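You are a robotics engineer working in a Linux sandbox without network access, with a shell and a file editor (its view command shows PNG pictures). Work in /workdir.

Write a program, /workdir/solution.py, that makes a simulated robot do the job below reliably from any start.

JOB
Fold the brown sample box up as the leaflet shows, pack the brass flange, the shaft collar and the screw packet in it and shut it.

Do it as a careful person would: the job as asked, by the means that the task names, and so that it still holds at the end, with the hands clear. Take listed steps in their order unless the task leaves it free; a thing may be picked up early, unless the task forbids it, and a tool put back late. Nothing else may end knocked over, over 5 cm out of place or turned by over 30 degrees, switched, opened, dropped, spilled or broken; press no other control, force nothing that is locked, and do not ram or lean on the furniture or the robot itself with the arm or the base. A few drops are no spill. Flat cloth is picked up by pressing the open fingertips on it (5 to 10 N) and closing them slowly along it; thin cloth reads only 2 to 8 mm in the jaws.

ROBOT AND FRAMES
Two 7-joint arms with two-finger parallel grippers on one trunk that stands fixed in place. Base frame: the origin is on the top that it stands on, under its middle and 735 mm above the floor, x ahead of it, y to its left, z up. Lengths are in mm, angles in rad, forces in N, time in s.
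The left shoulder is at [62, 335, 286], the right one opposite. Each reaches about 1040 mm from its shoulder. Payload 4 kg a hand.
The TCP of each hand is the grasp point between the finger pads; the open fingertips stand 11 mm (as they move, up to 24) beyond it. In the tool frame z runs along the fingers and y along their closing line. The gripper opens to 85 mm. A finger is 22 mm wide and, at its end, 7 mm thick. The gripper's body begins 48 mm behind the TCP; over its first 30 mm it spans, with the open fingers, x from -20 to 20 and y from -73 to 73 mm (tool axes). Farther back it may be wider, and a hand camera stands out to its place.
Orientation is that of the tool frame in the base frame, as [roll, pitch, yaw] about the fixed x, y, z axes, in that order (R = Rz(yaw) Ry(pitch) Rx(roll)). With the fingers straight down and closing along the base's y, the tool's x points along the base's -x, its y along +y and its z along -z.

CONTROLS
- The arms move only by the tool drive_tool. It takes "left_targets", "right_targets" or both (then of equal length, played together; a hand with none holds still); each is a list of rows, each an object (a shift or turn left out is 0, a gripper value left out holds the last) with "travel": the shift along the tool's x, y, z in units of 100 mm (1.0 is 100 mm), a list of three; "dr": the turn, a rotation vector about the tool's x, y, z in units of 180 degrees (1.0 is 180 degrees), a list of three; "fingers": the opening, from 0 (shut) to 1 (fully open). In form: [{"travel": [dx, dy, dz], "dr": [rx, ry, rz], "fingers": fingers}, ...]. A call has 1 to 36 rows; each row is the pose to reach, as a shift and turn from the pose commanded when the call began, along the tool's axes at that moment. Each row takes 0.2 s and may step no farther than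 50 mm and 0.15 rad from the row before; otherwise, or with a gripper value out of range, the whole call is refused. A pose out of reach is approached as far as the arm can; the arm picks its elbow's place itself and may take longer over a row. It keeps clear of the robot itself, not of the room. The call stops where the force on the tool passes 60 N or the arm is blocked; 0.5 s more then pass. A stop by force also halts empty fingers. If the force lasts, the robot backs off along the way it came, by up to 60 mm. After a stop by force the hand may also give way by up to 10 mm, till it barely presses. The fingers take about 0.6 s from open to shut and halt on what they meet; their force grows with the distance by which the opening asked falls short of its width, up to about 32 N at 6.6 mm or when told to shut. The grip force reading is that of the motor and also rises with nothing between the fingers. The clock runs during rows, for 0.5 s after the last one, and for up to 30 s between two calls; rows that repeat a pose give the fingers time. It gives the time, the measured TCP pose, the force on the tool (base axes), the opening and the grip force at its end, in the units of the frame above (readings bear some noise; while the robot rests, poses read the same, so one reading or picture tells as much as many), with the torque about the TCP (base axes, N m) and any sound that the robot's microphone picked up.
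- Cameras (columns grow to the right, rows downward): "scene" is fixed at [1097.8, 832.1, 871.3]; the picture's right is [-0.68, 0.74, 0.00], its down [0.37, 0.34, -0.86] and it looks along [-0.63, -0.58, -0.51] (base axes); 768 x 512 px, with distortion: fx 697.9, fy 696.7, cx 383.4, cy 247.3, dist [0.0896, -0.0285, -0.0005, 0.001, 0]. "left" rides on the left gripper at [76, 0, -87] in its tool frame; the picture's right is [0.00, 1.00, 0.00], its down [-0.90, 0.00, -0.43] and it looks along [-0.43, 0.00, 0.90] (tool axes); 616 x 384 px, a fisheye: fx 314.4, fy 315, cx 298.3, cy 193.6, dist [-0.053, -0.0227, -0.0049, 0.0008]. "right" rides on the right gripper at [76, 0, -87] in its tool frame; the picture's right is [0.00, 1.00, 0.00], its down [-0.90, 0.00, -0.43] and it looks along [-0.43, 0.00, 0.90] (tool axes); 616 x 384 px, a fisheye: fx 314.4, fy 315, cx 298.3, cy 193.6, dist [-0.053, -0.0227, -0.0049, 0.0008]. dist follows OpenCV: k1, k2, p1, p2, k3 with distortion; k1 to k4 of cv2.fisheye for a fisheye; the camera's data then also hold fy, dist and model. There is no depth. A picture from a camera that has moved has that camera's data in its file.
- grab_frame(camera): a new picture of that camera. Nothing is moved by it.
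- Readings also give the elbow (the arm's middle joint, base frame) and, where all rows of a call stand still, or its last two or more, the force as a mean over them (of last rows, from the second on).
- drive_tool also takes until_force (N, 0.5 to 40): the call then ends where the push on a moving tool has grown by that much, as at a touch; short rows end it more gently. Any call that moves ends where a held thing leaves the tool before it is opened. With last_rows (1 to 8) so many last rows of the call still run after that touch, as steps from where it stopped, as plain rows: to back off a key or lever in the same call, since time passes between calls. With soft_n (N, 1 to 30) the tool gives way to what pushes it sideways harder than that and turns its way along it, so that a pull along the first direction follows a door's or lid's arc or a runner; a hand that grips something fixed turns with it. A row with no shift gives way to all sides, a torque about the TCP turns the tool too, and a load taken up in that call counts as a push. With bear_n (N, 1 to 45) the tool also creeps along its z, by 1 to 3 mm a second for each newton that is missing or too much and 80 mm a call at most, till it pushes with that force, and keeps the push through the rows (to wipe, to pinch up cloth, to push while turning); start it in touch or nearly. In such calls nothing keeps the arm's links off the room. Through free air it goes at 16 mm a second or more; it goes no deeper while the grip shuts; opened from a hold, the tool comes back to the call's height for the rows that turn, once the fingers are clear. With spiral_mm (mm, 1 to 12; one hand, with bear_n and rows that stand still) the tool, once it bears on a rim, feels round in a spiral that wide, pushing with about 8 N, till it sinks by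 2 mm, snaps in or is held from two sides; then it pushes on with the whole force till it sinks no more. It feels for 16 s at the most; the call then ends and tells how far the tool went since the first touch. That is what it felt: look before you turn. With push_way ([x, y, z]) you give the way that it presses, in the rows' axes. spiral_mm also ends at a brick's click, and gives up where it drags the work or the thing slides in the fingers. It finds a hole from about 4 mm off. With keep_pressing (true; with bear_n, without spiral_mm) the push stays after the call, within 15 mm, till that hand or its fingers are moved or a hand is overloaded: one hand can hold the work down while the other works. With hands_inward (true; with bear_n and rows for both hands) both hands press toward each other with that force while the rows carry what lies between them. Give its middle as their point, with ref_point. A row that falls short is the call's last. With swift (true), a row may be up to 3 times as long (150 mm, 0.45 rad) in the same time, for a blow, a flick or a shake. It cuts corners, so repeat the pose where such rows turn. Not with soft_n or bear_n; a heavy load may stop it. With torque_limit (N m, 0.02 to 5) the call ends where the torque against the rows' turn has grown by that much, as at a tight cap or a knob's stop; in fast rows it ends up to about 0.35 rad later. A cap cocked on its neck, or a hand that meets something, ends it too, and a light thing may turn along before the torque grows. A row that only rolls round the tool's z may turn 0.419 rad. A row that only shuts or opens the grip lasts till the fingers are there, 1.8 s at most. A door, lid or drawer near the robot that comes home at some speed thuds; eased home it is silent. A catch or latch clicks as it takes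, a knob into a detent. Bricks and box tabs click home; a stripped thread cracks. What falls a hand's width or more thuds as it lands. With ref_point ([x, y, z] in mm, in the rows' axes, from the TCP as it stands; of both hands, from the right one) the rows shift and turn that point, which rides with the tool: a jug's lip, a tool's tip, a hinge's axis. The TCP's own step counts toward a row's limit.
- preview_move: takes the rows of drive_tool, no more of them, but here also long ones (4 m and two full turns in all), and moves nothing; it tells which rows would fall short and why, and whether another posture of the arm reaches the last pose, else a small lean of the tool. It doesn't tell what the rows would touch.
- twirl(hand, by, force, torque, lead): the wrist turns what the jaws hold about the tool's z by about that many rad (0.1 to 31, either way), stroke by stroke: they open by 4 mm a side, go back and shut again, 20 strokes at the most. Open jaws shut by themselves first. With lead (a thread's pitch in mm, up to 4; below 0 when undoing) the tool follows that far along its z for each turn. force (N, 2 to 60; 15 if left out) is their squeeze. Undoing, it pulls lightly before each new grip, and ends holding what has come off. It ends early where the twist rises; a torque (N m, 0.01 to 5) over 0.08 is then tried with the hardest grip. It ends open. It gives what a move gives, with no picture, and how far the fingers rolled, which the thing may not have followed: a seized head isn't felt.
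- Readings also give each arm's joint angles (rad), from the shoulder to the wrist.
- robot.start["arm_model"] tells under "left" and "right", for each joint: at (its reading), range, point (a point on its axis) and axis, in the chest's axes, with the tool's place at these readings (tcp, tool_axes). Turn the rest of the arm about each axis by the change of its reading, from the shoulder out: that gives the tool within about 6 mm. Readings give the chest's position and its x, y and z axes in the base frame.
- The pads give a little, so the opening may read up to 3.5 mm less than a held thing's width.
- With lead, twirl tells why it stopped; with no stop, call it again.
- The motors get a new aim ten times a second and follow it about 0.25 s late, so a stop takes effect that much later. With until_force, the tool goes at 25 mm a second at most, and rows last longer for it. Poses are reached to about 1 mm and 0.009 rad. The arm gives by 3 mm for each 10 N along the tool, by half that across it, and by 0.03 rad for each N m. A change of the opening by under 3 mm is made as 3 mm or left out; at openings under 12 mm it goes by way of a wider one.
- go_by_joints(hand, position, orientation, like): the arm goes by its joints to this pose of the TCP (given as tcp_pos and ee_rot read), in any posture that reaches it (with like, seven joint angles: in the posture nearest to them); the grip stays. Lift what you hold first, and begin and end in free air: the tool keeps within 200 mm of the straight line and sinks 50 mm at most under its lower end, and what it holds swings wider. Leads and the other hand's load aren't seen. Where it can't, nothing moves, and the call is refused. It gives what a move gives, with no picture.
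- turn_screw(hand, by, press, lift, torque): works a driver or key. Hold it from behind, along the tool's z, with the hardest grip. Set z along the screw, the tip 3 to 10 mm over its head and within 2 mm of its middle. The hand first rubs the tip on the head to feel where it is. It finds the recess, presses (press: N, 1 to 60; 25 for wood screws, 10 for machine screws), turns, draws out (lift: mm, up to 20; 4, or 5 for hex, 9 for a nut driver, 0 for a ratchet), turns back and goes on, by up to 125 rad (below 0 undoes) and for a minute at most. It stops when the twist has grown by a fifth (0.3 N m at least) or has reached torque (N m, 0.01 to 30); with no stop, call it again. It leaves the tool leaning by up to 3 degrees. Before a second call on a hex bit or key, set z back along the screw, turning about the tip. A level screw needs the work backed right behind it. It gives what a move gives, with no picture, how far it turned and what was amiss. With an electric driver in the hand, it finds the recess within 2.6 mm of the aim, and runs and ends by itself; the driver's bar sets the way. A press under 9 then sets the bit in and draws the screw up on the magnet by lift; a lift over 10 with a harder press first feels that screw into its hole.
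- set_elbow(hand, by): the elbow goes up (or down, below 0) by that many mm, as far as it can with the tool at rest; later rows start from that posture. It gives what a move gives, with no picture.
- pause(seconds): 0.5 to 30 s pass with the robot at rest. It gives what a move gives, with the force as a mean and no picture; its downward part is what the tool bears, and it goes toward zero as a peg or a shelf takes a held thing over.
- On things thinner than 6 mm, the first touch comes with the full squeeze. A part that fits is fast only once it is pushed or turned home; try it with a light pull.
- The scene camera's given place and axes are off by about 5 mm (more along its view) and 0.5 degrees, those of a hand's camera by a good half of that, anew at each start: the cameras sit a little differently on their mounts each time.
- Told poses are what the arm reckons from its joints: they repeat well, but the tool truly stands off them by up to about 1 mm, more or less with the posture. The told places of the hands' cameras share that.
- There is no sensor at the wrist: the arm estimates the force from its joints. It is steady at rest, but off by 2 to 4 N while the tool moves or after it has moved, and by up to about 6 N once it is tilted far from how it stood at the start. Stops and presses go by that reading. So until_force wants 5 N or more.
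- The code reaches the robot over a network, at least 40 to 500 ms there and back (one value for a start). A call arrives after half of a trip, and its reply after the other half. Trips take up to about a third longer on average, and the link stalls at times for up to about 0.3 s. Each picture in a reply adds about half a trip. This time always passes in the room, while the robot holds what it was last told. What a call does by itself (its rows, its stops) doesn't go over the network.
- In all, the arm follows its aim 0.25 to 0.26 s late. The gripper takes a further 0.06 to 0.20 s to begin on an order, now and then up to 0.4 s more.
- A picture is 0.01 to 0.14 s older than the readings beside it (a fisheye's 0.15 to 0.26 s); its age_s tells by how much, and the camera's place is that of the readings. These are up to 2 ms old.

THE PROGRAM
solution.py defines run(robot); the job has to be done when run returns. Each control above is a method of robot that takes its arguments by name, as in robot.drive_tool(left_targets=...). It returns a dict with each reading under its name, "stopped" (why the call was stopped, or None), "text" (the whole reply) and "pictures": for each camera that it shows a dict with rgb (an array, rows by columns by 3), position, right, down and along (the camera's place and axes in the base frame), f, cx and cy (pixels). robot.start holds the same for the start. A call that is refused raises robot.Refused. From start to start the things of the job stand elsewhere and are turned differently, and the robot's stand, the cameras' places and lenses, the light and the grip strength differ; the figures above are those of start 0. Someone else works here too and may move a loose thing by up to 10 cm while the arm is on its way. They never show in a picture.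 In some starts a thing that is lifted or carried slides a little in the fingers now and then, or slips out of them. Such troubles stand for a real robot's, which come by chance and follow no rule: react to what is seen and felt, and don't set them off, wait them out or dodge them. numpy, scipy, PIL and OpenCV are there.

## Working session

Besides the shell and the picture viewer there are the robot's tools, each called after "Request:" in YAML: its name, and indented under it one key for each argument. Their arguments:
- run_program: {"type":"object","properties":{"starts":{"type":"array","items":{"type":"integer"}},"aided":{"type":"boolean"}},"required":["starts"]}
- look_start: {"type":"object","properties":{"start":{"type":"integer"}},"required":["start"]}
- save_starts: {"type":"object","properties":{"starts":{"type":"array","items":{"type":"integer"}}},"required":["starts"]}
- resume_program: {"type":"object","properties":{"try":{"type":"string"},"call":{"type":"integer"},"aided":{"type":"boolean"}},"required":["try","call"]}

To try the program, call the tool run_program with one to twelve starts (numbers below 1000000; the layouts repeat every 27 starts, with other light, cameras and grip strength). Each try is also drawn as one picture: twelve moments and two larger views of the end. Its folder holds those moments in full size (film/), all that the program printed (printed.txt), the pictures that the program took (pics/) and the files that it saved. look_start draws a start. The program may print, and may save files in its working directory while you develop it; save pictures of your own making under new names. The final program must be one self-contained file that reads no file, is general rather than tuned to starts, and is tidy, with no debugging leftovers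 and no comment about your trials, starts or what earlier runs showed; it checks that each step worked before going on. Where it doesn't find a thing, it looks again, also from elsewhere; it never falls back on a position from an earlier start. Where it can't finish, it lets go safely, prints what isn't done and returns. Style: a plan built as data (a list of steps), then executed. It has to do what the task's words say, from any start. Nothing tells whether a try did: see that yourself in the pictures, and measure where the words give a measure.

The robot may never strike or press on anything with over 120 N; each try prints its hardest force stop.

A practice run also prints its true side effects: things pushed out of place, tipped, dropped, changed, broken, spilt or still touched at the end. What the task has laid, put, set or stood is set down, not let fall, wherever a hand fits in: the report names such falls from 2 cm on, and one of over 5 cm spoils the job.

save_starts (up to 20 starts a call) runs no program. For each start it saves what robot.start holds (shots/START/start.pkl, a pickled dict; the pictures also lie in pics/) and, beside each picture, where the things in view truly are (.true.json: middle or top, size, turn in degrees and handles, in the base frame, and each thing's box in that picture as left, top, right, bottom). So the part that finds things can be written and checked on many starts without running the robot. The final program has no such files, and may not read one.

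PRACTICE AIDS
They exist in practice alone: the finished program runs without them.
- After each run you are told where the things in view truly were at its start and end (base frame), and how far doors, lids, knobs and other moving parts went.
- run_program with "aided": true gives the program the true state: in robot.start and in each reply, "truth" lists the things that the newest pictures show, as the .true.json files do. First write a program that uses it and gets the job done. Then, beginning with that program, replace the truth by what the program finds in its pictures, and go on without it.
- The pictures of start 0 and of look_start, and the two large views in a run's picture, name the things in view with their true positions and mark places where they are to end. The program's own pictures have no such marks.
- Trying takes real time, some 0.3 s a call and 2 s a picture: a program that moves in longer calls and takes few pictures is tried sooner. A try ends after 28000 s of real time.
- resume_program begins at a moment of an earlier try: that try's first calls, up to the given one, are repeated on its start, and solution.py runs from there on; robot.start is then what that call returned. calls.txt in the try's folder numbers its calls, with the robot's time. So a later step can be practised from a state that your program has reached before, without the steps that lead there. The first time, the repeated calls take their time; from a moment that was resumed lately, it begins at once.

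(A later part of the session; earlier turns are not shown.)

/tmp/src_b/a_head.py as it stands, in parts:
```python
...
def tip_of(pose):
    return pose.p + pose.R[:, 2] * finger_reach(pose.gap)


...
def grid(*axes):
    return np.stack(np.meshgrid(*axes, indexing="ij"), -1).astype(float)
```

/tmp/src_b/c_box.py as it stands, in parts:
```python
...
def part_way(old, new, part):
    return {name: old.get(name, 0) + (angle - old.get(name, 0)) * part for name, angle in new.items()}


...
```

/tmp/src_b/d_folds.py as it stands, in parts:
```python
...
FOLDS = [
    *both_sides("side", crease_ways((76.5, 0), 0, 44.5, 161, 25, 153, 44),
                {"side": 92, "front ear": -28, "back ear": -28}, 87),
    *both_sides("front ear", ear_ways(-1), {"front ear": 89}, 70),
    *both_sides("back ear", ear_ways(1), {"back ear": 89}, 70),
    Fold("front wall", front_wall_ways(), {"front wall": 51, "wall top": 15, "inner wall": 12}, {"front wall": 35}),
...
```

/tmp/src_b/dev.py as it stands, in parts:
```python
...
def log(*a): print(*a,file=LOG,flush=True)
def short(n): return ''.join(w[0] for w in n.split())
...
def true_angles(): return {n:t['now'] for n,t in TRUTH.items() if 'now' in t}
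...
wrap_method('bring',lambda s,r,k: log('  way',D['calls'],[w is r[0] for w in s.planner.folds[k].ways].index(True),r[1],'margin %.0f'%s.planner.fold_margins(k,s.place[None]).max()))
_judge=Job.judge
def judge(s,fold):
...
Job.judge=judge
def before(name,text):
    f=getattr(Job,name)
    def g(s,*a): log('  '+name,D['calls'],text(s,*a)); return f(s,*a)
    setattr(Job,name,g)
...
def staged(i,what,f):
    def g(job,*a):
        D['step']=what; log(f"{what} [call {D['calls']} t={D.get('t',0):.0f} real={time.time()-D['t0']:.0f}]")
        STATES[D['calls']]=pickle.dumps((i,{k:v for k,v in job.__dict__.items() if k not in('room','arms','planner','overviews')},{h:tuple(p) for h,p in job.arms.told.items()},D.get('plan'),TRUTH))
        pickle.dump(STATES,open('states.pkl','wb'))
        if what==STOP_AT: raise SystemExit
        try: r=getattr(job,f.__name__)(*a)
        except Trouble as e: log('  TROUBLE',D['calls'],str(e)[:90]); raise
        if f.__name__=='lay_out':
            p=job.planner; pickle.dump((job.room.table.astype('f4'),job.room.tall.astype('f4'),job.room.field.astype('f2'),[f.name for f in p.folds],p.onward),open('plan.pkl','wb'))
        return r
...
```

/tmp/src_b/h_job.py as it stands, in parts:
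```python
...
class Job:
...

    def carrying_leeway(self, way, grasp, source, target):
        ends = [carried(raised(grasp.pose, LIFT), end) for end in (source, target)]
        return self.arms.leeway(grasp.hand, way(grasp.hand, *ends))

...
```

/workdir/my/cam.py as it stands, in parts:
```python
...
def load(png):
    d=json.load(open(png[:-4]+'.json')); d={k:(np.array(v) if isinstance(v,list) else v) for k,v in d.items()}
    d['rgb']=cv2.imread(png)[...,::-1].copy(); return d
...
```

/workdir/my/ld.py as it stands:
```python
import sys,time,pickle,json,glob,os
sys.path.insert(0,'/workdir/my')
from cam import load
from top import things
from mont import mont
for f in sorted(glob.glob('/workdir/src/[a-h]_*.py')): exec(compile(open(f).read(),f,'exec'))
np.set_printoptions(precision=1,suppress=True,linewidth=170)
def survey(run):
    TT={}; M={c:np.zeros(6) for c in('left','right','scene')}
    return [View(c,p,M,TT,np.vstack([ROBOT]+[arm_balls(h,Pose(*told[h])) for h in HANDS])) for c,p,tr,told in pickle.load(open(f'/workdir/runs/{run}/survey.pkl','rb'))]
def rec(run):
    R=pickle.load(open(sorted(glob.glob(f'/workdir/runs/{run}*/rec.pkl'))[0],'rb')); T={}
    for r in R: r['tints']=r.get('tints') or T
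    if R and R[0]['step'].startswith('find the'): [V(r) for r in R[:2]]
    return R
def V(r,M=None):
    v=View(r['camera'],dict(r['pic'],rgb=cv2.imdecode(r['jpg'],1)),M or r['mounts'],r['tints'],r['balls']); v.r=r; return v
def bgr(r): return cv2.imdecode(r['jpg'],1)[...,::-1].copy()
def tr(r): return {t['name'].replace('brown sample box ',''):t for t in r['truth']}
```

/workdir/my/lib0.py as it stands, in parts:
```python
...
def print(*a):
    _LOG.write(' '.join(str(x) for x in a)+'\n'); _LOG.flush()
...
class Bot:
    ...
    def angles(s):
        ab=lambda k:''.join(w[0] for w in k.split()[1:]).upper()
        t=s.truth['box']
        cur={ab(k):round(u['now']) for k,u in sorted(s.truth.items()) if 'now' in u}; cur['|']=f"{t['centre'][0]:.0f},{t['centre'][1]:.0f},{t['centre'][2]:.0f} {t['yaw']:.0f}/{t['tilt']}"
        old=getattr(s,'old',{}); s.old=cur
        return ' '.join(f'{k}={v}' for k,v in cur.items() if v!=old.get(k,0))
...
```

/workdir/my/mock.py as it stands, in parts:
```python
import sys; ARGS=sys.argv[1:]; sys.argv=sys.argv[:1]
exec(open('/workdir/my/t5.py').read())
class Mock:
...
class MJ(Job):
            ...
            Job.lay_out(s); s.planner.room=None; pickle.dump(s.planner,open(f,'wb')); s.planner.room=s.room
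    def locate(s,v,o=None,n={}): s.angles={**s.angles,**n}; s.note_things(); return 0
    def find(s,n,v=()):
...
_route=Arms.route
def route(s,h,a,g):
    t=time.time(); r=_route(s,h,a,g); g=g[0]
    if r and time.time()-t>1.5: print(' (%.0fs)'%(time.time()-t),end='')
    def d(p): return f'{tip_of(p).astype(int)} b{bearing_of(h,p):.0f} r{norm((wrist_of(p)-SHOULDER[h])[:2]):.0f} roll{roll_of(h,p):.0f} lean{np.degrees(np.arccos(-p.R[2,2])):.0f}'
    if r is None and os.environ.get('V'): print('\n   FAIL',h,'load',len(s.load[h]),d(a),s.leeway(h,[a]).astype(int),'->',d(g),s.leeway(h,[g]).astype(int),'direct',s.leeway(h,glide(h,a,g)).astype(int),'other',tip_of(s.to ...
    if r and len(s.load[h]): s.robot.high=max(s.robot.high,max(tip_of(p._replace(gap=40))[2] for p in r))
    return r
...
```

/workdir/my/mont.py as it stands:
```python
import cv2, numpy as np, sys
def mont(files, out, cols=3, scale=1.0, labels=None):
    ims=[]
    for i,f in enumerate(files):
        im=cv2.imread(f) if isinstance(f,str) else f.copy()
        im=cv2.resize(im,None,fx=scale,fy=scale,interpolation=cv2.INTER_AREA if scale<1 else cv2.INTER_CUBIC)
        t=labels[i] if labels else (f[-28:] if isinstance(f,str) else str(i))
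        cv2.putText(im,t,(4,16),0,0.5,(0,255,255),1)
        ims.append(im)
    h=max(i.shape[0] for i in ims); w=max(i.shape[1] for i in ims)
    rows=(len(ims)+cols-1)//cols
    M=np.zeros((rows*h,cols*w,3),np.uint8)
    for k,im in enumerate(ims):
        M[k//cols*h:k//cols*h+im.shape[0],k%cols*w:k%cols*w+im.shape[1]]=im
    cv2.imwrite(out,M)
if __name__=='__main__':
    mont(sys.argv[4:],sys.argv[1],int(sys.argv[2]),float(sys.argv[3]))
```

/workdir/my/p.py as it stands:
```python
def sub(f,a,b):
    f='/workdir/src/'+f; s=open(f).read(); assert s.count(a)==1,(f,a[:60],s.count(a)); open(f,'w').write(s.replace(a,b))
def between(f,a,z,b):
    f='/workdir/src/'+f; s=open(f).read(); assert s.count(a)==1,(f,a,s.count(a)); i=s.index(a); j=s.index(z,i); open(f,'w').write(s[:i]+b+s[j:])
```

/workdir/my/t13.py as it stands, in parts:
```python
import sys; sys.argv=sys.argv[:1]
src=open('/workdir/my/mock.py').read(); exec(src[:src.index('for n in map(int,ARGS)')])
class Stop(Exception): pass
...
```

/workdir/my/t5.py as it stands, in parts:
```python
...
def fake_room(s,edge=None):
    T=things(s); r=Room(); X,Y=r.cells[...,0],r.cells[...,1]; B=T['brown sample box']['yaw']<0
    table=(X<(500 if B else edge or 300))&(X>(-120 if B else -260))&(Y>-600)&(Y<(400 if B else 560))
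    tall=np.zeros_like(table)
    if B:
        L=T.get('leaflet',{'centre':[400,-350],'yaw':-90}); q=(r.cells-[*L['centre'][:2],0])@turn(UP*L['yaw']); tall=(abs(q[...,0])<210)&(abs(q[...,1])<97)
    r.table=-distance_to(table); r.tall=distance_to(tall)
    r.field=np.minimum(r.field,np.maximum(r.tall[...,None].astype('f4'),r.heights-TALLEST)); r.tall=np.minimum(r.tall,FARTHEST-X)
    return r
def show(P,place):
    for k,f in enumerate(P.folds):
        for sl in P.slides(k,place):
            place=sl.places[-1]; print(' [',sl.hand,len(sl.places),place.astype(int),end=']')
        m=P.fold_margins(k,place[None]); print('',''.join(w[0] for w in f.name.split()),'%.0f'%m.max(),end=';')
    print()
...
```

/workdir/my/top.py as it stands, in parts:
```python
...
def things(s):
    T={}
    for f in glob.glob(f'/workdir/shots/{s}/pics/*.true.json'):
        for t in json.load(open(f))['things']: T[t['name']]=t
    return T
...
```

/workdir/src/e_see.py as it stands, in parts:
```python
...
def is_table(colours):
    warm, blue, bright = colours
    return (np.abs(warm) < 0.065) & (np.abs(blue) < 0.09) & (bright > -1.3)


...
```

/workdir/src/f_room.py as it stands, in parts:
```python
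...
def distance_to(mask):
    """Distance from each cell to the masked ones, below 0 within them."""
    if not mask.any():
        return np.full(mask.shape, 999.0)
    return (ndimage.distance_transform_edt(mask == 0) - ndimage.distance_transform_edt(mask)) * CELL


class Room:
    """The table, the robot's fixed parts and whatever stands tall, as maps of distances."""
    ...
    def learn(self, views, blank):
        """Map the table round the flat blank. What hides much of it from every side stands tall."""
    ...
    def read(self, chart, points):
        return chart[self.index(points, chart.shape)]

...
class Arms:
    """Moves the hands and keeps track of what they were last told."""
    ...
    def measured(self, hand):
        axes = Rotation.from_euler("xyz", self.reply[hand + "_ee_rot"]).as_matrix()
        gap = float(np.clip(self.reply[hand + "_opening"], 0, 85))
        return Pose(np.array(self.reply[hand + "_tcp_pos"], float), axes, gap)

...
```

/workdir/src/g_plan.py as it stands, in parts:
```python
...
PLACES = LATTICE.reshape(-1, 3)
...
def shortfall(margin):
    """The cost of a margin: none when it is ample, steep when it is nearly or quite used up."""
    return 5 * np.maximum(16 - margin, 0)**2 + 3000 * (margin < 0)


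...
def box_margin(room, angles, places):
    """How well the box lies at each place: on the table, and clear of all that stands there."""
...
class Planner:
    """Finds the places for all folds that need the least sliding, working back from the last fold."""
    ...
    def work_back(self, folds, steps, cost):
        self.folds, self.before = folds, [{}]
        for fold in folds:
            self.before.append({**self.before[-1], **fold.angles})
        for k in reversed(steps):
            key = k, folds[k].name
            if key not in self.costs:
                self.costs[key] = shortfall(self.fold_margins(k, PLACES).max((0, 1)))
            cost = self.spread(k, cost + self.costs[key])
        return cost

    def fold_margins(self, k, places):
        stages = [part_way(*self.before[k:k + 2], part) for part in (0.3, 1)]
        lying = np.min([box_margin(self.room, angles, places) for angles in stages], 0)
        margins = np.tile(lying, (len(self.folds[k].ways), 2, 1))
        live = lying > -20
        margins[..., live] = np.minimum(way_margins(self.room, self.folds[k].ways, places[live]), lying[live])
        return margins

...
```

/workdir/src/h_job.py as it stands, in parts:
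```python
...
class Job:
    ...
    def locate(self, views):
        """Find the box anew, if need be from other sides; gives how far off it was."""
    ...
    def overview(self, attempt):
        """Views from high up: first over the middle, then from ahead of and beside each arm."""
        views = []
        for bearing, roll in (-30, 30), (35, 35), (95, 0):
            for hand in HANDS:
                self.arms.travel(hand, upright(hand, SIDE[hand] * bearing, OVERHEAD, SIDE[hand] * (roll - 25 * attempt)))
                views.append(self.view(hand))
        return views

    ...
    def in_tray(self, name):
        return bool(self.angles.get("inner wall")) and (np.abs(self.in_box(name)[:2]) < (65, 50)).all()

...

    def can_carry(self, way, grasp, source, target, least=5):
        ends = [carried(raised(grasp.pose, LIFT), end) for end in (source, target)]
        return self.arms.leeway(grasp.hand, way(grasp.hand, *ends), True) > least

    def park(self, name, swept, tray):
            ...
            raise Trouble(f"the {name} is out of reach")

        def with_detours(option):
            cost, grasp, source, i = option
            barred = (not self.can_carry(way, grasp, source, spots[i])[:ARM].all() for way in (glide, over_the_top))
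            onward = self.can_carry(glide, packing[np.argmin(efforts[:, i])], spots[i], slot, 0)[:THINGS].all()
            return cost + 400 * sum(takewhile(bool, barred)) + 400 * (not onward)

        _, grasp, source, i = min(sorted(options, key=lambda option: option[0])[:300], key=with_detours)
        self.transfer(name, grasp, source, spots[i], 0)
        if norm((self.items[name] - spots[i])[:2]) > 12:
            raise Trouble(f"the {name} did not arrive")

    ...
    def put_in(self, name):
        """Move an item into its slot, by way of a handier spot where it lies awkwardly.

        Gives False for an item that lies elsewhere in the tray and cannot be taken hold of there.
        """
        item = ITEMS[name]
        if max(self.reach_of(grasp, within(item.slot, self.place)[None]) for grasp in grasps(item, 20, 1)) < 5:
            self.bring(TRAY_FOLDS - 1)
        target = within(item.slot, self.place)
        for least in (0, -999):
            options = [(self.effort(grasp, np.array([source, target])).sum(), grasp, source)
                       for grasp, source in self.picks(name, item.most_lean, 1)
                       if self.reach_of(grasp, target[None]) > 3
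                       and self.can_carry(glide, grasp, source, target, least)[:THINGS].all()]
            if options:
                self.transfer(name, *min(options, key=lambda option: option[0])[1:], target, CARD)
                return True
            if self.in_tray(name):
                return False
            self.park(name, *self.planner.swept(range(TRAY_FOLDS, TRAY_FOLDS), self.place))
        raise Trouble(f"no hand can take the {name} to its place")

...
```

```bash
cd /workdir; python - <<'EOF'
exec(open('/workdir/my/p.py').read())
f='h_job.py'
sub(f,'''    def can_carry(self, way, grasp, source, target, least=5):''','''    def carrying_leeway(self, way, grasp, source, target):''')
sub(f,'way(grasp.hand, *ends), True) > least','way(grasp.hand, *ends), loaded=True)')
between(f,'            barred = (not','\n        _, grasp, source, i','''            barred = (self.carrying_leeway(way, grasp, source, spots[i])[:ARM].min() < 5
                      for way in (glide, over_the_top))
            onward = self.carrying_leeway(glide, packing[np.argmin(efforts[:, i])], spots[i], slot)
            return cost + 400 * sum(takewhile(bool, barred)) + 400 * (onward[:THINGS].min() < 0)
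''')
sub(f,'self.can_carry(glide, grasp, source, target, least)[:THINGS].all()]','self.carrying_leeway(glide, grasp, source, target)[:THINGS].min() > least]')
sub(f,'return bool(self.angles.get("inner wall")) and (np.abs','return (np.abs')
f='dev.py'
between(f,'_judge=Job.judge','def before','''_fold=Job.fold
def fold(s,k):
    try: _fold(s,k)
    finally: log('  true',{short(n):int(a) for n,a in true_angles().items() if abs(a)>2},'\\n  mine',{short(n):int(a) for n,a in s.angles.items()},'fmax %.0f'%D.pop('fmax',0))
Job.fold=fold
_grip=Arms.grip
def grip(s,h,g):
    r=_grip(s,h,g)
    if g==0: log('  grip',D['calls'],h,r,s.reply[h+'_gripper_force'],tip_of(s.measured(h)),s.reply[h+'_wrist_force'])
    return r
Arms.grip=grip
''')
sub(f,'TRIES=4\n','TRIES=6\n')
sub(f,"{k:v for k,v in job.__dict__.items() if k not in('room','arms','planner','overviews')}","{k:v for k,v in job.__dict__.items() if k not in('room','arms','planner','overviews')}")
s=open('/workdir/my/mock.py').read()
s=s.replace("def locate(s,v,o=None,n={}): s.angles={**s.angles,**n};","def locate(s,v): s.angles={**s.angles,**s.bending[1]}; s.bending={},{};")
open('/workdir/my/mock.py','w').write(s)
s=open('/workdir/my/t5.py').read()
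s=s.replace('''T.get('leaflet',{'centre':[400,-350],'yaw':-90})''','''T.get('leaflet',{'centre':[400,-350],'yaw':-90})''').replace("    r.table=-distance_to(table)","    else: tall=(X<-70)&(Y>160)&(Y<580)\n    r.table=-distance_to(table)").replace("edge or 300","edge or 310")
open('/workdir/my/t5.py','w').write(s)
EOF
rm -f /tmp/plan*.pkl; (V=1 python my/mock.py 12 18 2 0 1 3 4 5 6 7 8 9 10 11 > /tmp/m1 2>&1 & V=1 python my/mock.py 15 22 26 13 14 16 17 19 20 21 23 24 25 > /tmp/m2 2>&1 &) ; sleep 420; cat /tmp/m1 /tmp/m2 | cut -c1-420
```

```text
12: <fla l lean0 [310 180]> <col l lean20 [410 140]> drag drag drag slide [260 -60 160] <fla l lean0 box> <col l lean0 box> <pac r lean30 [ 390 -220]> (5s) <pac r lean0 box> slide [ 260  160 -180] | high 306 299 2308 92 46s
18:
   FAIL right load 0 [  29 -679  309] b-95 r351 roll0 lean0 [ 15 129 999 518 425] -> [225 -44 154] b60 r330 roll-80 lean0 [ 62 120 999 150  70] direct [ 14 -75 999 150  70] other [282 143 139] 4.6s
Traceback (most recent call last):
  File "/workdir/my/mock.py", line 55, in <module>
    try: getattr(j,f.__name__)(*a)
         ~~~~~~~~~~~~~~~~~~~~~^^^^
  File "/workdir/my/mock.py", line 25, in calibrate
    def calibrate(s): s.look_round(1); s.look_round(0)
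                      ~~~~~~~~~~~~^^^
  File "/workdir/src/h_job.py", line 73, in look_round
    return [self.look_at(hand, within((0, 30, 0), self.place), SIDE[hand] * (80, 20, 130)[attempt % 3])
            ~~~~~~~~~~~~^^^^^^^^^^^^^^^^^^^^^^^^^^^^^^^^^^^^^^^^^^^^^^^^^^^^^^^^^^^^^^^^^^^^^^^^^^^^^^^
  File "/workdir/src/h_job.py", line 69, in look_at
    self.arms.travel(hand, pose)
    ~~~~~~~~~~~~~~~~^^^^^^^^^^^^
  File "/workdir/src/f_room.py", line 241, in travel
    route = self.route(hand, self.told[hand], [goal], edge=-200)
TypeError: route() got an unexpected keyword argument 'edge'
15: (2s) <col l lean40 [410 340]> <fla l lean40 [ 210 -160]> drag drag drag drag drag drag slide [ 240  160 -130] slide [ 280  160 -180] <fla l lean0 box> <col l lean10 box> <pac l lean0 box> slide [ 120  120 -110]
   FAIL right load 0 [236  77 100] b81 r378 roll-11 lean21 [ 74 122 999  82  45] -> [ 389 -450  296] b-20 r351 roll-11 lean0 [ 15  14 999 503 287] direct [ 15 -75 999  78 -15] other [365  30 103] 4.1s

   FAIL left load 0 [365  30 103] b-53 r464 roll33 lean13 [ 52  44 999  67  45] -> [ 49 112 142] b-106 r266 roll-95 lean13 [ 29  38 999  89  26] direct [ 29  16 999  65 -89] other [236  77 100] 5.5s
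Traceback (most recent call last):
  File "/workdir/my/mock.py", line 55, in <module>
    try: getattr(j,f.__name__)(*a)
         ~~~~~~~~~~~~~~~~~~~~~^^^^
  File "/workdir/src/h_job.py", line 367, in fold
    self.hover(hands, way)
    ~~~~~~~~~~^^^^^^^^^^^^
  File "/workdir/src/h_job.py", line 394, in hover
    self.arms.travel(hand, goals[hand])
    ~~~~~~~~~~~~~~~~^^^^^^^^^^^^^^^^^^^
  File "/workdir/src/f_room.py", line 241, in travel
    route = self.route(hand, self.told[hand], [goal], edge=-200)
TypeError: route() got an unexpected keyword argument 'edge'
```

```bash
cd /workdir; python - <<'EOF'
exec(open('/workdir/my/p.py').read())
sub('h_job.py','(-30, 30), (35, 35), (95, 0)','(-30, 30), (95, 0), (35, 35)')
sub('h_job.py','then from ahead of and beside each arm','then from beside and ahead of each arm')
s=open('/workdir/my/mock.py').read()
s=s.replace("def route(s,h,a,g):","def route(s,h,a,g,**k):").replace("r=_route(s,h,a,g);","r=_route(s,h,a,g,**k);")
open('/workdir/my/mock.py','w').write(s)
EOF
(V=1 python my/mock.py 18 2 0 1 3 4 5 6 7 8 9 10 11 > /tmp/m1 2>&1 & V=1 python my/mock.py 15 22 26 13 14 16 17 19 20 21 23 24 25 > /tmp/m2 2>&1 &) ; sleep 560; cat /tmp/m1 /tmp/m2 | grep -v "^$" | cut -c1-330
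```

```text
18: <col l lean0 [410 340]> <fla l lean20 [ 50 160]> <pac r lean50 [ -30 -180]> drag drag drag slide [260  60  20] <fla l lean20 box> <col l lean0 box> <pac l lean0 box> (3s) slide [120 -80 -50] | high 62 297 2231 92 51s
2: <col l lean10 [410 340]> <fla l lean40 [ 110 -100]> drag slide [ 260  160 -140]
   FAIL left load 0 [350 330 139] b0 r290 roll90 lean0 [ 61  75 999 100  25] -> [152  70 100] b-70 r276 roll-70 lean0 [ 60  79 999  97  37] direct [ 51  79 999  97 -48] other [297 134  98] 4.7s
 slide [ 280  160 -180] <fla l lean0 box> <col l lean10 box> (2s) <pac l lean0 box> slide [ 120  120 -110]
   FAIL right load 0 [236  77 100] b81 r378 roll-11 lean21 [ 74 122 999  82  45] -> [ 389 -450  296] b-20 r351 roll-11 lean0 [ 15  14 999 503 287] direct [ 15 -75 999  78 -15] other [365  30 103] 4.0s
   FAIL left load 0 [365  30 103] b-53 r464 roll33 lean13 [ 52  44 999  67  45] -> [ 49 112 142] b-106 r266 roll-95 lean13 [ 29  38 999  89  26] direct [ 29  16 999  65 -89] other [236  77 100] 5.1s
 | high 58 289 2330 89 49s
0: <col r lean20 [ 250 -420]> <fla r lean30 [ 170 -540]> drag slide [240   0 140]
   FAIL right load 0 [ 350 -330  139] b0 r290 roll-90 lean0 [ 61  75 999 148 130] -> [132  89 101] b86 r363 roll54 lean13 [ 73  51 999  98  67] direct [ 53  51 999  98 -44] other [277  25 100] 4.0s
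 slide [240 -40 170] <fla r lean10 [ 230 -520]> <fla r lean10 box> (2s) <col r lean10 box> <pac l lean40 [230 120]> <pac l lean0 box> slide [ 240  160 -180] | high 59 304 2221 93 41s
1: <col r lean10 [ 250 -220]> <pac l lean20 [250 500]> drag slide [240  80  10] slide [240  40  10] <fla r lean30 box> <col l lean0 box> (3s) <pac l lean10 [250 500]> <pac l lean10 box> (3s) slide [ 240 -160    0] | high 64 293 2156 91 45s
3: <fla r lean10 [ 250 -420]> <col r lean30 [ 170 -360]> slide [240   0 140]
   FAIL right load 0 [ 350 -330  139] b0 r290 roll-90 lean0 [ 61  75 999 146 130] -> [132  89 101] b86 r363 roll54 lean13 [ 73  51 999  98  67] direct [ 53  51 999  98 -44] other [277  25 100] 4.2s
 slide [240 -40 170] <fla r lean10 box> <col r lean30 box> <pac l lean20 box> slide [ 240  160 -180] | high 61 273 2035 87 33s
4: <col r lean10 [ 250 -240]> drag slide [240 120  80] slide [240  20  10] <fla r lean20 box> <col l lean0 box> (2s) <pac r lean20 box> slide [ 240 -160    0] | high 62 270 2050 87 26s
5: <fla r lean10 [ 250 -420]> <pac l lean20 [250 240]> <col r lean30 [ 170 -360]> drag slide [240   0 140]
   FAIL right load 0 [ 350 -330  139] b0 r290 roll-90 lean0 [ 61  75 999 146 130] -> [132  89 101] b86 r363 roll54 lean13 [ 73  51 999  98  67] direct [ 53  51 999  98 -44] other [277  25 100] 3.8s
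 slide [240 -40 170] <fla r lean10 box> <col r lean30 box> <pac l lean10 box> slide [ 240  160 -180] | high 61 291 2068 91 33s
6: <pac l lean20 [250 500]> <fla r lean10 [ 250 -240]> slide [240   0  40]
   FAIL left load 0 [332 230 139] b-20 r290 roll90 lean0 [ 61  95 999 143  33] -> [132 -89 101] b-86 r363 roll-54 lean13 [ 73  51 999  98  67] direct [ 55  51 999  98 -42] other [277 -25 100] 4.2s
 slide [240  40  10] <fla r lean10 box> (3s) <col r lean30 box> (2s) <pac l lean10 [250 500]> <pac l lean10 box> (3s) (2s) slide [ 240 -160    0] | high 112 284 2072 89 46s
7: <col r lean10 [ 250 -220]> <pac l lean30 [250 500]> drag slide [240   0  40]
   FAIL left load 0 [332 230 139] b-20 r290 roll90 lean0 [ 61  95 999 143  33] -> [132 -89 101] b-86 r363 roll-54 lean13 [ 73  51 999  98  67] direct [ 55  51 999  98 -42] other [277 -25 100] 4.0s
 slide [240  40  10] <fla r lean30 box> <col l lean0 box> <pac l lean10 [250 500]> <pac l lean10 box> (3s) (2s) slide [ 240 -160    0] | high 83 293 2232 91 46s
8: <fla r lean20 [ 250 -420]> <pac l lean10 [250 220]> <col r lean30 [ 190 -500]> slide [240 -80 170] slide [240 -40 170] <fla r lean10 box> <col r lean10 box> <pac l lean10 box> slide [ 240  160 -180] | high 59 278 2002 89 31s
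9: <fla r lean10 [ 250 -420]> <col r lean20 [ 190 -500]> drag drag slide [240 -20 170] <fla r lean10 box> <col r lean10 box> <pac r lean0 box> slide [ 240  160 -180] | high 59 277 2052 88 28s
10: <fla r lean30 [ 250 -420]> <col r lean40 [ 190 -500]> slide [240   0 140]
   FAIL right load 0 [ 350 -330  139] b0 r290 roll-90 lean0 [ 61  75 999 146 130] -> [132  89 101] b86 r363 roll54 lean13 [ 73  51 999  98  67] direct [ 53  51 999  98 -44] other [277  25 100] 4.5s
 slide [240 -40 170] <fla r lean10 box> <col r lean10 box> <pac r lean0 box> slide [ 240  160 -180] | high 59 273 2043 87 34s
11: <pac l lean40 [250 500]> drag slide [240   0  40]
   FAIL left load 0 [332 230 139] b-20 r290 roll90 lean0 [ 61  95 999 143  33] -> [132 -89 101] b-86 r363 roll-54 lean13 [ 73  51 999  98  67] direct [ 55  51 999  98 -42] other [277 -25 100] 4.4s
 slide [240  40  10] <fla r lean20 box> (2s) <col l lean0 box> (2s) <pac l lean10 [250 500]> <pac l lean10 box> (3s) slide [ 240 -160    0] | high 62 285 2158 89 43s
15: <col l lean40 [410 340]> <fla l lean40 [ 210 -160]> drag drag drag drag drag drag slide [ 240  160 -130] slide [ 280  160 -180] <fla l lean0 box> <col l lean10 box> <pac l lean0 box> slide [ 120  120 -110]
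   FAIL right load 0 [236  77 100] b81 r378 roll-11 lean21 [ 74 122 999  82  45] -> [ 389 -450  296] b-20 r351 roll-11 lean0 [ 15  14 999 503 287] direct [ 15 -75 999  78 -15] other [365  30 103] 5.0s
   FAIL left load 0 [365  30 103] b-53 r464 roll33 lean13 [ 52  44 999  67  45] -> [ 49 112 142] b-106 r266 roll-95 lean13 [ 29  38 999  89  26] direct [ 29  16 999  65 -89] other [236  77 100] 5.6s
 | high 58 332 2505 99 37s
22: <col l lean10 [410 340]> drag slide [260  60  20] <fla l lean30 box> (4s) <col l lean0 box> <pac l lean20 box> slide [120 -80 -50] | high 68 257 2064 84 38s
26: <col l lean20 [410 340]> <fla l lean30 [ 10 180]> (3s) slide [260  60  20] <fla l lean20 box> <col l lean0 box> <pac l lean0 box> (4s) slide [120 -80 -50] (2s) | high 62 260 2105 84 47s
13: <pac l lean40 [250 500]> <fla r lean10 [ 250 -240]> slide [240   0  40]
   FAIL left load 0 [332 230 139] b-20 r290 roll90 lean0 [ 61  95 999 143  33] -> [132 -89 101] b-86 r363 roll-54 lean13 [ 73  51 999  98  67] direct [ 55  51 999  98 -42] other [277 -25 100] 4.0s
 slide [240  40  10] <fla r lean10 box> (3s) <col r lean30 box> (2s) <pac l lean10 [250 500]> <pac l lean10 box> (3s) slide [ 240 -160    0] | high 111 283 2042 89 48s
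14: <pac l lean40 [250 500]> <col r lean20 [ 130 -180]> slide [240   0  40]
   FAIL left load 0 [332 230 139] b-20 r290 roll90 lean0 [ 61  95 999 143  33] -> [132 -89 101] b-86 r363 roll-54 lean13 [ 73  51 999  98  67] direct [ 55  51 999  98 -42] other [277 -25 100] 4.0s
 slide [240  40  10] <fla r lean10 box> (2s) <col r lean20 box> (2s) <pac l lean10 [250 500]> <pac l lean10 box> (3s) (2s) slide [ 240 -160    0] | high 75 284 2074 89 48s
/workdir/src/h_job.py:195: RuntimeWarning: divide by zero encountered in scalar divide
  stroke = np.r_[way * min(1.7, 110 / norm(way)), 0]
/workdir/src/h_job.py:198: RuntimeWarning: invalid value encountered in divide
  cost = (np.abs(np.cross(lever, stroke)[:, 2]) - 0.15 * lever @ stroke) / norm(stroke)
16: <fla r lean20 [110 -80]> drag drag drag drag drag drag drag drag drag drag !! fold the right side the box cannot be brought within reach | high 29 114 733 32 23s
17: <col r lean10 [ 250 -440]> <fla r lean40 [ 190 -540]> drag slide [240   0 140]
   FAIL right load 0 [ 350 -330  139] b0 r290 roll-90 lean0 [ 61  75 999 158 130] -> [132  89 101] b86 r363 roll54 lean13 [ 73  51 999  98  67] direct [ 53  51 999  98 -44] other [277  25 100] 4.2s
 slide [240 -40 170] <fla r lean20 [ 190 -540]> <fla r lean10 box> (2s) <col r lean10 box> <pac r lean0 box> slide [ 240  160 -180] | high 59 294 2225 91 40s
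19: <col r lean20 [ 250 -420]> <pac l lean10 [250 220]> <fla r lean40 [ 250 -520]> drag drag drag slide [240 -80 170] slide [240 -40 170] <fla r lean10 [ 230 -520]> <fla r lean10 box> (2s) <col r lean10 box> <pac l lean10 box> slide [ 240  160 -180] | high 59 316 2279 97 36s
20: <pac r lean10 [ 250 -480]> (3s) slide [240   0  40]
   FAIL left load 0 [332 230 139] b-20 r290 roll90 lean0 [ 61  95 999 143  33] -> [132 -89 101] b-86 r363 roll-54 lean13 [ 73  51 999  98  67] direct [ 55  51 999  98 -42] other [277 -25 100] 4.2s
 slide [240  40  10] <fla r lean10 box> (2s) <col r lean20 box> (3s) <pac r lean10 box> slide [ 240 -160    0] | high 113 265 1984 85 38s
21: <col r lean10 [ 250 -440]> <fla r lean20 [ 190 -540]> drag slide [240   0 140]
   FAIL right load 0 [ 350 -330  139] b0 r290 roll-90 lean0 [ 61  75 999 158 130] -> [132  89 101] b86 r363 roll54 lean13 [ 73  51 999  98  67] direct [ 53  51 999  98 -44] other [277  25 100] 4.4s
 slide [240 -40 170] <fla r lean20 [ 190 -540]> <fla r lean10 box> (2s) <col r lean10 box> <pac r lean0 box> slide [ 240  160 -180] | high 59 292 2219 91 43s
23: <col r lean20 [ 250 -360]> slide [240 -60  90] slide [240  40 170] <fla l lean0 box> <col r lean20 box> <pac r lean0 box> slide [ 240  160 -180] (2s) | high 59 262 1956 85 26s
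24: <fla r lean10 [ 250 -240]> <pac l lean30 [230 500]> slide [240   0  40]
   FAIL left load 0 [332 230 139] b-20 r290 roll90 lean0 [ 61  95 999 143  33] -> [132 -89 101] b-86 r363 roll-54 lean13 [ 73  51 999  98  67] direct [ 55  51 999  98 -42] other [277 -25 100] 3.9s
 slide [240  40  10] <fla r lean10 box> (3s) <col r lean20 box> (4s) <pac l lean20 [110 -40]> <pac r lean10 box> slide [ 240 -160    0] | high 86 285 2051 89 46s
25: <col r lean40 [ 230 -360]> <fla l lean20 [110 160]> slide [200 -40  90] slide [240 -20 170] <fla l lean20 box> (3s) <col r lean20 box> <pac r lean0 box> slide [ 240  160 -180] | high 129 271 1943 87 31s
```

```bash
cd /workdir; cat > my/t26.py <<'EOF'
import sys; A=sys.argv[1:]; sys.argv=sys.argv[:1]
exec(open('/workdir/my/t5.py').read().split("if __name__")[0])
for run in A:
    R=rec(run); vs=[V(r) for r in R if r['step'].startswith('find the')][:6]; room=Room(); T={}
    for r in R[:8]: T.update(tr(r))
    b=T['brown sample box']; p=np.r_[b['centre'][:2],b['yaw']]+0.; room.learn(vs,p); X=room.cells[:,0,0]; Y=room.cells[0,:,1]
    print(run,p,'edge',[X[room.table[:,j]>0].max() for j in (60,100,140,180,220)],'Y',Y[room.table[80]>0][[0,-1]],flush=True)
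    if os.environ.get('P'): show(Planner(room,FOLDS,p),p)
EOF
python my/t26.py 071_start{27,40,43,46} 064_start{13,23,24,7}; P=1 python my/t26.py 071_start43; python - <<'EOF'
import sys; sys.argv=sys.argv[:1]
exec(open('/workdir/my/ld.py').read())
for s in range(27):
    b=things(s)['brown sample box']; print(s,b['centre'][:2],b['yaw'],end='; ')
EOF
```

```text
071_start27 [169. -12. 122.] edge [np.float64(315.0), np.float64(320.0), np.float64(320.0), np.float64(315.0), np.float64(315.0)] Y [-635.  570.]
071_start40 [193.  44.  75.] edge [np.float64(350.0), np.float64(350.0), np.float64(355.0), np.float64(360.0), np.float64(355.0)] Y [-590.  615.]
071_start43 [149. 122.  91.] edge [np.float64(305.0), np.float64(310.0), np.float64(310.0), np.float64(315.0), np.float64(315.0)] Y [-450.  695.]
071_start46 [  82. -190.   95.] edge [np.float64(355.0), np.float64(355.0), np.float64(355.0), np.float64(360.0), np.float64(355.0)] Y [-695.  510.]
064_start13 [193.  44.  75.] edge [np.float64(355.0), np.float64(355.0), np.float64(355.0), np.float64(355.0), np.float64(355.0)] Y [-590.  615.]
064_start23 [211. -60.  77.] edge [np.float64(355.0), np.float64(360.0), np.float64(360.0), np.float64(365.0), np.float64(360.0)] Y [-595.  605.]
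064_start24 [193.  45.  78.] edge [np.float64(395.0), np.float64(395.0), np.float64(400.0), np.float64(400.0), np.float64(400.0)] Y [-555.  660.]
064_start7 [147.   6.  65.] edge [np.float64(310.0), np.float64(310.0), np.float64(315.0), np.float64(315.0), np.float64(320.0)] Y [-550.  670.]
071_start43 [149. 122.  91.] edge [np.float64(305.0), np.float64(310.0), np.float64(310.0), np.float64(315.0), np.float64(315.0)] Y [-450.  695.]
 [ None 6 [240 140  90]] rs 13; [ right 16 [240 -40 170]] ls 12; rfe 22; lfe 12; rbe 27; lbe 30; fw 22; iw 26; rlw 30; llw 30; [ right 11 [ 260  160 -180]] lf 15; lc 15; l 15;
0 [169.0, -12.0] 122.0; 1 [155.0, 136.0] 82.0; 2 [140.0, 100.0] -108.0; 3 [227.0, 26.0] 111.0; 4 [178.0, 102.0] 110.0; 5 [138.0, -71.0] 105.0; 6 [181.0, 64.0] 82.0; 7 [147.0, 6.0] 65.0; 8 [204.0, -133.0] 116.0; 9 [155.0, 114.0] 99.0; 10 [170.0, -23.0] 117.0; 11 [156.0, 25.0] 55.0; 12 [57.0, -186.0] -88.0; 13 [193.0, 44.0] 75.0; 14 [211.0, 14.0] 83.0; 15 [180.0, 85.0] -64.0; 16 [149.0, 122.0] 91.0; 17 [157.0, 59.0] 108.0; 18 [167.0, -32.0] -94.0; 19 [82.0, -190.0] 95.0; 20 [234.0, -3.0] 85.0; 21 [151.0, 53.0] 109.0; 22 [132.0, -32.0] -97.0; 23 [211.0, -60.0] 77.0; 24 [193.0, 45.0] 78.0; 25 [196.0, -46.0] 87.0; 26 [168.0, -1.0] -108.0; 
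```

```bash
cd /workdir; cat > my/t27.py <<'EOF'
import sys; sys.argv=sys.argv[:1]
exec(open('/workdir/my/t5.py').read().split("if __name__")[0])
r=fake_room(16); P=pickle.load(open('/tmp/plan16.pkl','rb')); P.room=r; p=np.array([149.,122,91]); show(P,p)
G=grid(np.arange(160,281,20),np.arange(-60,181,20),[90.])[:,:,0]; pl=G.reshape(-1,3)
print(P.folds[0].name); print(P.fold_margins(0,pl).max((0,1)).reshape(G.shape[:2]).astype(int))
print(np.min([box_margin(r,part_way(*P.before[0:2],x),pl) for x in(.3,1)],0).reshape(G.shape[:2]).astype(int))
EOF
python my/t27.py
```

```text
 ls -20; [ right 5 [200  80  60]] rs 25; rfe 25; lfe 25; [ right 6 [240  20  10]] rbe 24; lbe 22; fw 17; iw 25; rlw 25; llw 25; [ right 10 [ 240 -160    0]] lf 15; lc 25; l 14;
left side
[[-26 -15  -2   5   3   1   0  -1  -3 -15 -25 -25 -25]
 [-11   0  10   8   6   4   2   0   0  -5  -5  -5 -10]
 [  4  15  13  11   9   7   5   3   1   0  -1  -2  -4]
 [ 21  18  16  13  11   9   7   5   3   2   0   0  -2]
 [ 17  17  17  15  13  11   9   7   5   4   2   1   0]
 [  5   5   5   5   5   5   5   5   5   5   4   3   1]
 [-15 -15 -15 -15 -15 -15 -15 -15 -15 -15 -15 -15 -15]]
[[101 101  82  65  49  33  20  10   3 -15 -25 -25 -25]
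 [ 85  85  85  77  61  48  37  28  10  -5  -5  -5  -5]
 [ 65  65  65  65  65  64  53  36  22  20  20  20  20]
 [ 45  45  45  45  45  45  45  45  41  40  40  40  40]
 [ 25  25  25  25  25  25  25  25  25  25  25  25  25]
 [  5   5   5   5   5   5   5   5   5   5   5   5   5]
 [-15 -15 -15 -15 -15 -15 -15 -15 -15 -15 -15 -15 -15]]
```

```bash
cd /workdir; python - <<'EOF'
exec(open('/workdir/my/p.py').read())
sub('g_plan.py','''                self.costs[key] = shortfall(self.fold_margins(k, PLACES).max((0, 1)))''','''                margin = self.fold_margins(k, PLACES).max((0, 1))
                self.costs[key] = shortfall(margin) * np.where(margin < 0, 100, 1)''')
EOF
rm /tmp/plan16.pkl; python my/mock.py 16 | cut -c1-300; sh my/mk.sh dev.py; python -c "import ast;ast.parse(open('solution.py').read())"
```

```text
16: <fla r lean20 [ 130 -160]> drag drag slide [240  20  10] <fla r lean20 box> <col l lean0 box> (2s) <pac l lean30 [90 80]> <pac r lean0 box> slide [ 240 -160    0] | high 62 285 2147 88 39s
```

Request:
run_program:
  starts: [54,66,70,72,56,69,80,61,74,79,60,65]
  aided: true

```text
start 54: the program ran to its end; ended at 1099 s after 492 calls; force stops 0; side effects: sample box on the floor; sample flange on the floor; sample collar on the floor; picture: runs/077_start54/film.png
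truly, at the start (base frame, mm): brown sample box middle [169.0, -12.0, 2.0], turned 122.0 degrees; brass flange middle [93.0, -225.0, 9.0], turned 13.0 degrees; brown sample box inside top [168.0, -13.0, 3.0], turned 122.0 degrees; shaft collar middle [222.0, -222.0, 9.0], turned 97.0 degrees; screw packet middle [59.0, 241.0, 9.0], turned -3.0 degrees; brown sample box left front ear middle [295.0, -51.0, 2.0], turned to -0.0 degrees (shut 90.0, open 0.0); brown sample box inner wall middle [284.0, 59.0, 2.0], turned to -0.0 degrees (shut 90.0, open 0.0); brown sample box wall top middle [263.0, 46.0, 2.0], turned to -0.0 degrees (shut 90.0, open 0.0); brown sample box front wall middle [241.0, 32.0, 2.0], turned to -0.0 degrees (shut 90.0, open 0.0); brown sample box left side middle [222.0, -97.0, 2.0], turned to -0.0 degrees (shut 90.0, open 0.0); brown sample box right front ear middle [191.0, 118.0, 2.0], turned to -0.0 degrees (shut 90.0, open 0.0); brown sample box left back ear middle [150.0, -141.0, 2.0], turned to 0.0 degrees (shut 90.0, open 0.0); brown sample box right side middle [117.0, 72.0, 2.0], turned to -0.0 degrees (shut 90.0, open 0.0); brown sample box back wall middle [98.0, -57.0, 2.0], turned to -0.0 degrees (shut 90.0, open 0.0); brown sample box right back ear middle [46.0, 27.0, 2.0], turned to 0.0 degrees (shut 90.0, open 0.0); brown sample box left lid wing middle [75.0, -175.0, 2.0], turned to 0.0 degrees (shut 90.0, open 0.0)
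truly, at the end (base frame, mm): brown sample box middle [1006.0, -231.0, -733.0], turned 75.0 degrees; brass flange middle [583.0, 353.0, -718.0], turned 157.0 degrees; brown sample box inside top [1004.0, -230.0, -732.0], turned 75.0 degrees; shaft collar middle [553.0, 351.0, -716.0], turned 53.0 degrees; screw packet middle [247.0, 16.0, 9.0], turned -169.0 degrees
truly, parts that move: brown sample box left front ear turns from 90 (shut) to 0 (open) degrees: -0 at the start, -67.5 to 165.2 on the way, 89.6 at the end; brown sample box inner wall turns from 90 (shut) to 0 (open) degrees: -0 at the start, -9.4 to 109.5 on the way, 85.8 at the end; brown sample box wall top turns from 90 (shut) to 0 (open) degrees: -0 at the start, -0 to 98.3 on the way, 93.3 at the end; brown sample box front wall turns from 90 (shut) to 0 (open) degrees: -0 at the start, -0.1 to 90.6 on the way, 89.4 at the end; brown sample box left side turns from 90 (shut) to 0 (open) degrees: -0 at the start, -0 to 157.2 on the way, 91.7 at the end; brown sample box right front ear turns from 90 (shut) to 0 (open) degrees: -0 at the start, -61.6 to 166.6 on the way, 89.6 at the end; brown sample box left back ear turns from 90 (shut) to 0 (open) degrees: 0 at the start, -67.5 to 166.5 on the way, 87.9 at the end; brown sample box right side turns from 90 (shut) to 0 (open) degrees: -0 at the start, -0 to 155.4 on the way, 91.6 at the end
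Trying to pack the shaft collar: the shaft collar is not rightly in the fingers.
Trying to pack the screw packet: the box has been moved.
Trying to pack the screw packet: the box is not to be seen.
Trying to pack the screw packet: the box is not to be seen.
Trying to pack the screw packet: the box is not to be seen.
Trying to pack the screw packet: the box is not to be seen.
Trying to pack the screw packet: the box is not to be seen.
Not done: pack the screw packet; fold the right lid wing; fold the left lid wing; fold the lid flap; fold the lid's crease; fold the lid; take the hands away

start 66: the program ran to its end; ended at 648 s after 238 calls; force stops 0; side effects: none; picture: runs/077_start66/film.png
truly, at the start (base frame, mm): brown sample box middle [57.0, -186.0, 2.0], turned -88.0 degrees; brass flange middle [186.0, -14.0, 9.0], turned 20.0 degrees; brown sample box inside top [58.0, -186.0, 3.0], turned -88.0 degrees; shaft collar middle [81.0, -37.0, 9.0], turned -78.0 degrees; screw packet middle [23.0, -464.0, 9.0], turned -78.0 degrees; leaflet middle [322.0, -548.0, 133.0], turned -77.0 degrees; brown sample box lid flap middle [294.0, -178.0, 2.0], turned to 0.0 degrees (shut 90.0, open 0.0); brown sample box left lid wing middle [219.0, -92.0, 2.0], turned to 0.0 degrees (shut 90.0, open 0.0); brown sample box lid middle [220.0, -180.0, 2.0], turned to -0.0 degrees (shut 90.0, open 0.0); brown sample box left back ear middle [137.0, -84.0, 2.0], turned to 0.0 degrees (shut 90.0, open 0.0); brown sample box right lid wing middle [226.0, -269.0, 2.0], turned to 0.0 degrees (shut 90.0, open 0.0); brown sample box back wall middle [141.0, -183.0, 2.0], turned to -0.0 degrees (shut 90.0, open 0.0); brown sample box right back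 ear middle [144.0, -282.0, 2.0], turned to 0.0 degrees (shut 90.0, open 0.0)
truly, at the end (base frame, mm): brown sample box middle [57.0, -186.0, 2.0], turned -88.0 degrees; brass flange middle [186.0, -14.0, 9.0], turned 20.0 degrees; brown sample box inside top [58.0, -186.0, 3.0], turned -88.0 degrees; shaft collar middle [81.0, -37.0, 9.0], turned -78.0 degrees; screw packet middle [23.0, -464.0, 9.0], turned -78.0 degrees; leaflet middle [322.0, -548.0, 133.0], turned -77.0 degrees; brown sample box right lid wing middle [226.0, -269.0, 2.0], turned to 0.0 degrees (shut 90.0, open 0.0)
truly, parts that move: brown sample box lid flap turns from 90 (shut) to 0 (open) degrees: 0 at the start, 0 to 0 on the way, 0 at the end; brown sample box left lid wing turns from 90 (shut) to 0 (open) degrees: 0 at the start, 0 to 0 on the way, 0 at the end; brown sample box lid turns from 90 (shut) to 0 (open) degrees: -0 at the start, -0 to -0 on the way, -0 at the end; brown sample box left back ear turns from 90 (shut) to 0 (open) degrees: 0 at the start, 0 to 0 on the way, 0 at the end; brown sample box right lid wing turns from 90 (shut) to 0 (open) degrees: 0 at the start, 0 to 0 on the way, 0 at the end; brown sample box back wall turns from 90 (shut) to 0 (open) degrees: -0 at the start, -0 to -0 on the way, -0 at the end; brown sample box right back ear turns from 90 (shut) to 0 (open) degrees: 0 at the start, 0 to 0 on the way, 0 at the end; brown sample box left side turns from 90 (shut) to 0 (open) degrees: -0 at the start, -0 to -0 on the way, -0 at the end
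Trying to find the blank and the items: the blank is not to be seen.
Trying to find the blank and the items: the blank is not to be seen.
Trying to find the blank and the items: the blank is not to be seen.
Trying to find the blank and the items: the blank is not to be seen.
Trying to find the blank and the items: the blank is not to be seen.
Trying to find the blank and the items: the blank is not to be seen.
Not done: find the blank and the items; check the cameras; choose where to fold; fold the right side; fold the left side; fold the right front ear; fold the left front ear; fold the right back ear; fold the left back ear; fold the front wall; fold the inner wall; pack the brass flange; pack the shaft collar; pack the screw packet; fold the right lid wing; fold the left lid wing; fold the lid flap; fold the lid's crease; fold the lid; take the hands away

start 70: the program ran to its end; ended at 1676 s after 797 calls; force stops 0; side effects: none; picture: runs/077_start70/film.png
truly, at the start (base frame, mm): brown sample box middle [149.0, 122.0, 2.0], turned 91.0 degrees; brass flange middle [89.0, -27.0, 9.0], turned -172.0 degrees; brown sample box inside top [147.0, 122.0, 3.0], turned 91.0 degrees; shaft collar middle [17.0, -191.0, 9.0], turned -44.0 degrees; screw packet middle [171.0, 336.0, 9.0], turned 13.0 degrees; brown sample box inner wall middle [284.0, 124.0, 2.0], turned to -0.0 degrees (shut 90.0, open 0.0); brown sample box left front ear middle [237.0, 24.0, 2.0], turned to -0.0 degrees (shut 90.0, open 0.0); brown sample box wall top middle [259.0, 124.0, 2.0], turned to -0.0 degrees (shut 90.0, open 0.0); brown sample box front wall middle [233.0, 123.0, 2.0], turned to -0.0 degrees (shut 90.0, open 0.0); brown sample box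 left side middle [150.0, 23.0, 2.0], turned to -0.0 degrees (shut 90.0, open 0.0); brown sample box right front ear middle [234.0, 222.0, 2.0], turned to -0.0 degrees (shut 90.0, open 0.0); brown sample box right side middle [147.0, 221.0, 2.0], turned to -0.0 degrees (shut 90.0, open 0.0); brown sample box left back ear middle [66.0, 22.0, 2.0], turned to 0.0 degrees (shut 90.0, open 0.0)
truly, at the end (base frame, mm): brown sample box middle [283.0, 268.0, 2.0], turned 159.0 degrees; brass flange middle [303.0, 231.0, 12.0], turned -130.0 degrees; brown sample box inside top [283.0, 266.0, 3.0], turned 159.0 degrees; shaft collar middle [229.0, 271.0, 12.0], turned 139.0 degrees; screw packet middle [284.0, 288.0, 12.0], turned 157.0 degrees; brown sample box lid flap middle [243.0, 160.0, 146.0], turned to 62.9 degrees (shut 90.0, open 0.0); brown sample box wall top middle [304.0, 323.0, 46.0], turned to 93.1 degrees (shut 90.0, open 0.0); brown sample box left lid wing middle [317.0, 149.0, 87.0], turned to 86.8 degrees (shut 90.0, open 0.0); brown sample box front wall middle [305.0, 326.0, 24.0], turned to 89.4 degrees (shut 90.0, open 0.0); brown sample box inner wall middle [303.0, 319.0, 24.0], turned to 86.0 degrees (shut 90.0, open 0.0); brown sample box lid middle [243.0, 161.0, 80.0], turned to 43.5 degrees (shut 90.0, open 0.0); brown sample box left side middle [355.0, 241.0, 24.0], turned to 89.9 degrees (shut 90.0, open 0.0); brown sample box right lid wing middle [180.0, 200.0, 87.0], turned to 87.1 degrees (shut 90.0, open 0.0); brown sample box left back ear middle [310.0, 194.0, 24.0], turned to 86.9 degrees (shut 90.0, open 0.0); brown sample box right side middle [212.0, 295.0, 24.0], turned to 90.2 degrees (shut 90.0, open 0.0); brown sample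 box right back ear middle [215.0, 230.0, 24.0], turned to 87.2 degrees (shut 90.0, open 0.0)
truly, parts that move: brown sample box inner wall turns from 90 (shut) to 0 (open) degrees: -0 at the start, -2.3 to 108.9 on the way, 86 at the end; brown sample box left front ear turns from 90 (shut) to 0 (open) degrees: -0 at the start, -62.1 to 165.2 on the way, 89.6 at the end; brown sample box wall top turns from 90 (shut) to 0 (open) degrees: -0 at the start, -0 to 97.3 on the way, 93.1 at the end; brown sample box front wall turns from 90 (shut) to 0 (open) degrees: -0 at the start, -0.8 to 90.6 on the way, 89.4 at the end; brown sample box left side turns from 90 (shut) to 0 (open) degrees: -0 at the start, -0 to 155.5 on the way, 89.9 at the end; brown sample box right front ear turns from 90 (shut) to 0 (open) degrees: -0 at the start, -57.4 to 165.5 on the way, 89.6 at the end; brown sample box right side turns from 90 (shut) to 0 (open) degrees: -0 at the start, -0 to 154.1 on the way, 90.2 at the end; brown sample box left back ear turns from 90 (shut) to 0 (open) degrees: 0 at the start, -62 to 165.9 on the way, 86.9 at the end
Trying to pack the brass flange: no free way for the left hand.
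Trying to fold the left lid wing: the left lid wing stands at 85 degrees only.
Trying to fold the lid: the box is not to be seen.
Trying to fold the lid: the box is not to be seen.
Trying to fold the lid: the back wall stands at 30 degrees only.
Trying to fold the lid: the back wall stands at 30 degrees only.
Trying to fold the lid: the back wall stands at 31 degrees only.
Trying to fold the lid: the box is not to be seen.
Not done: fold the lid; take the hands away

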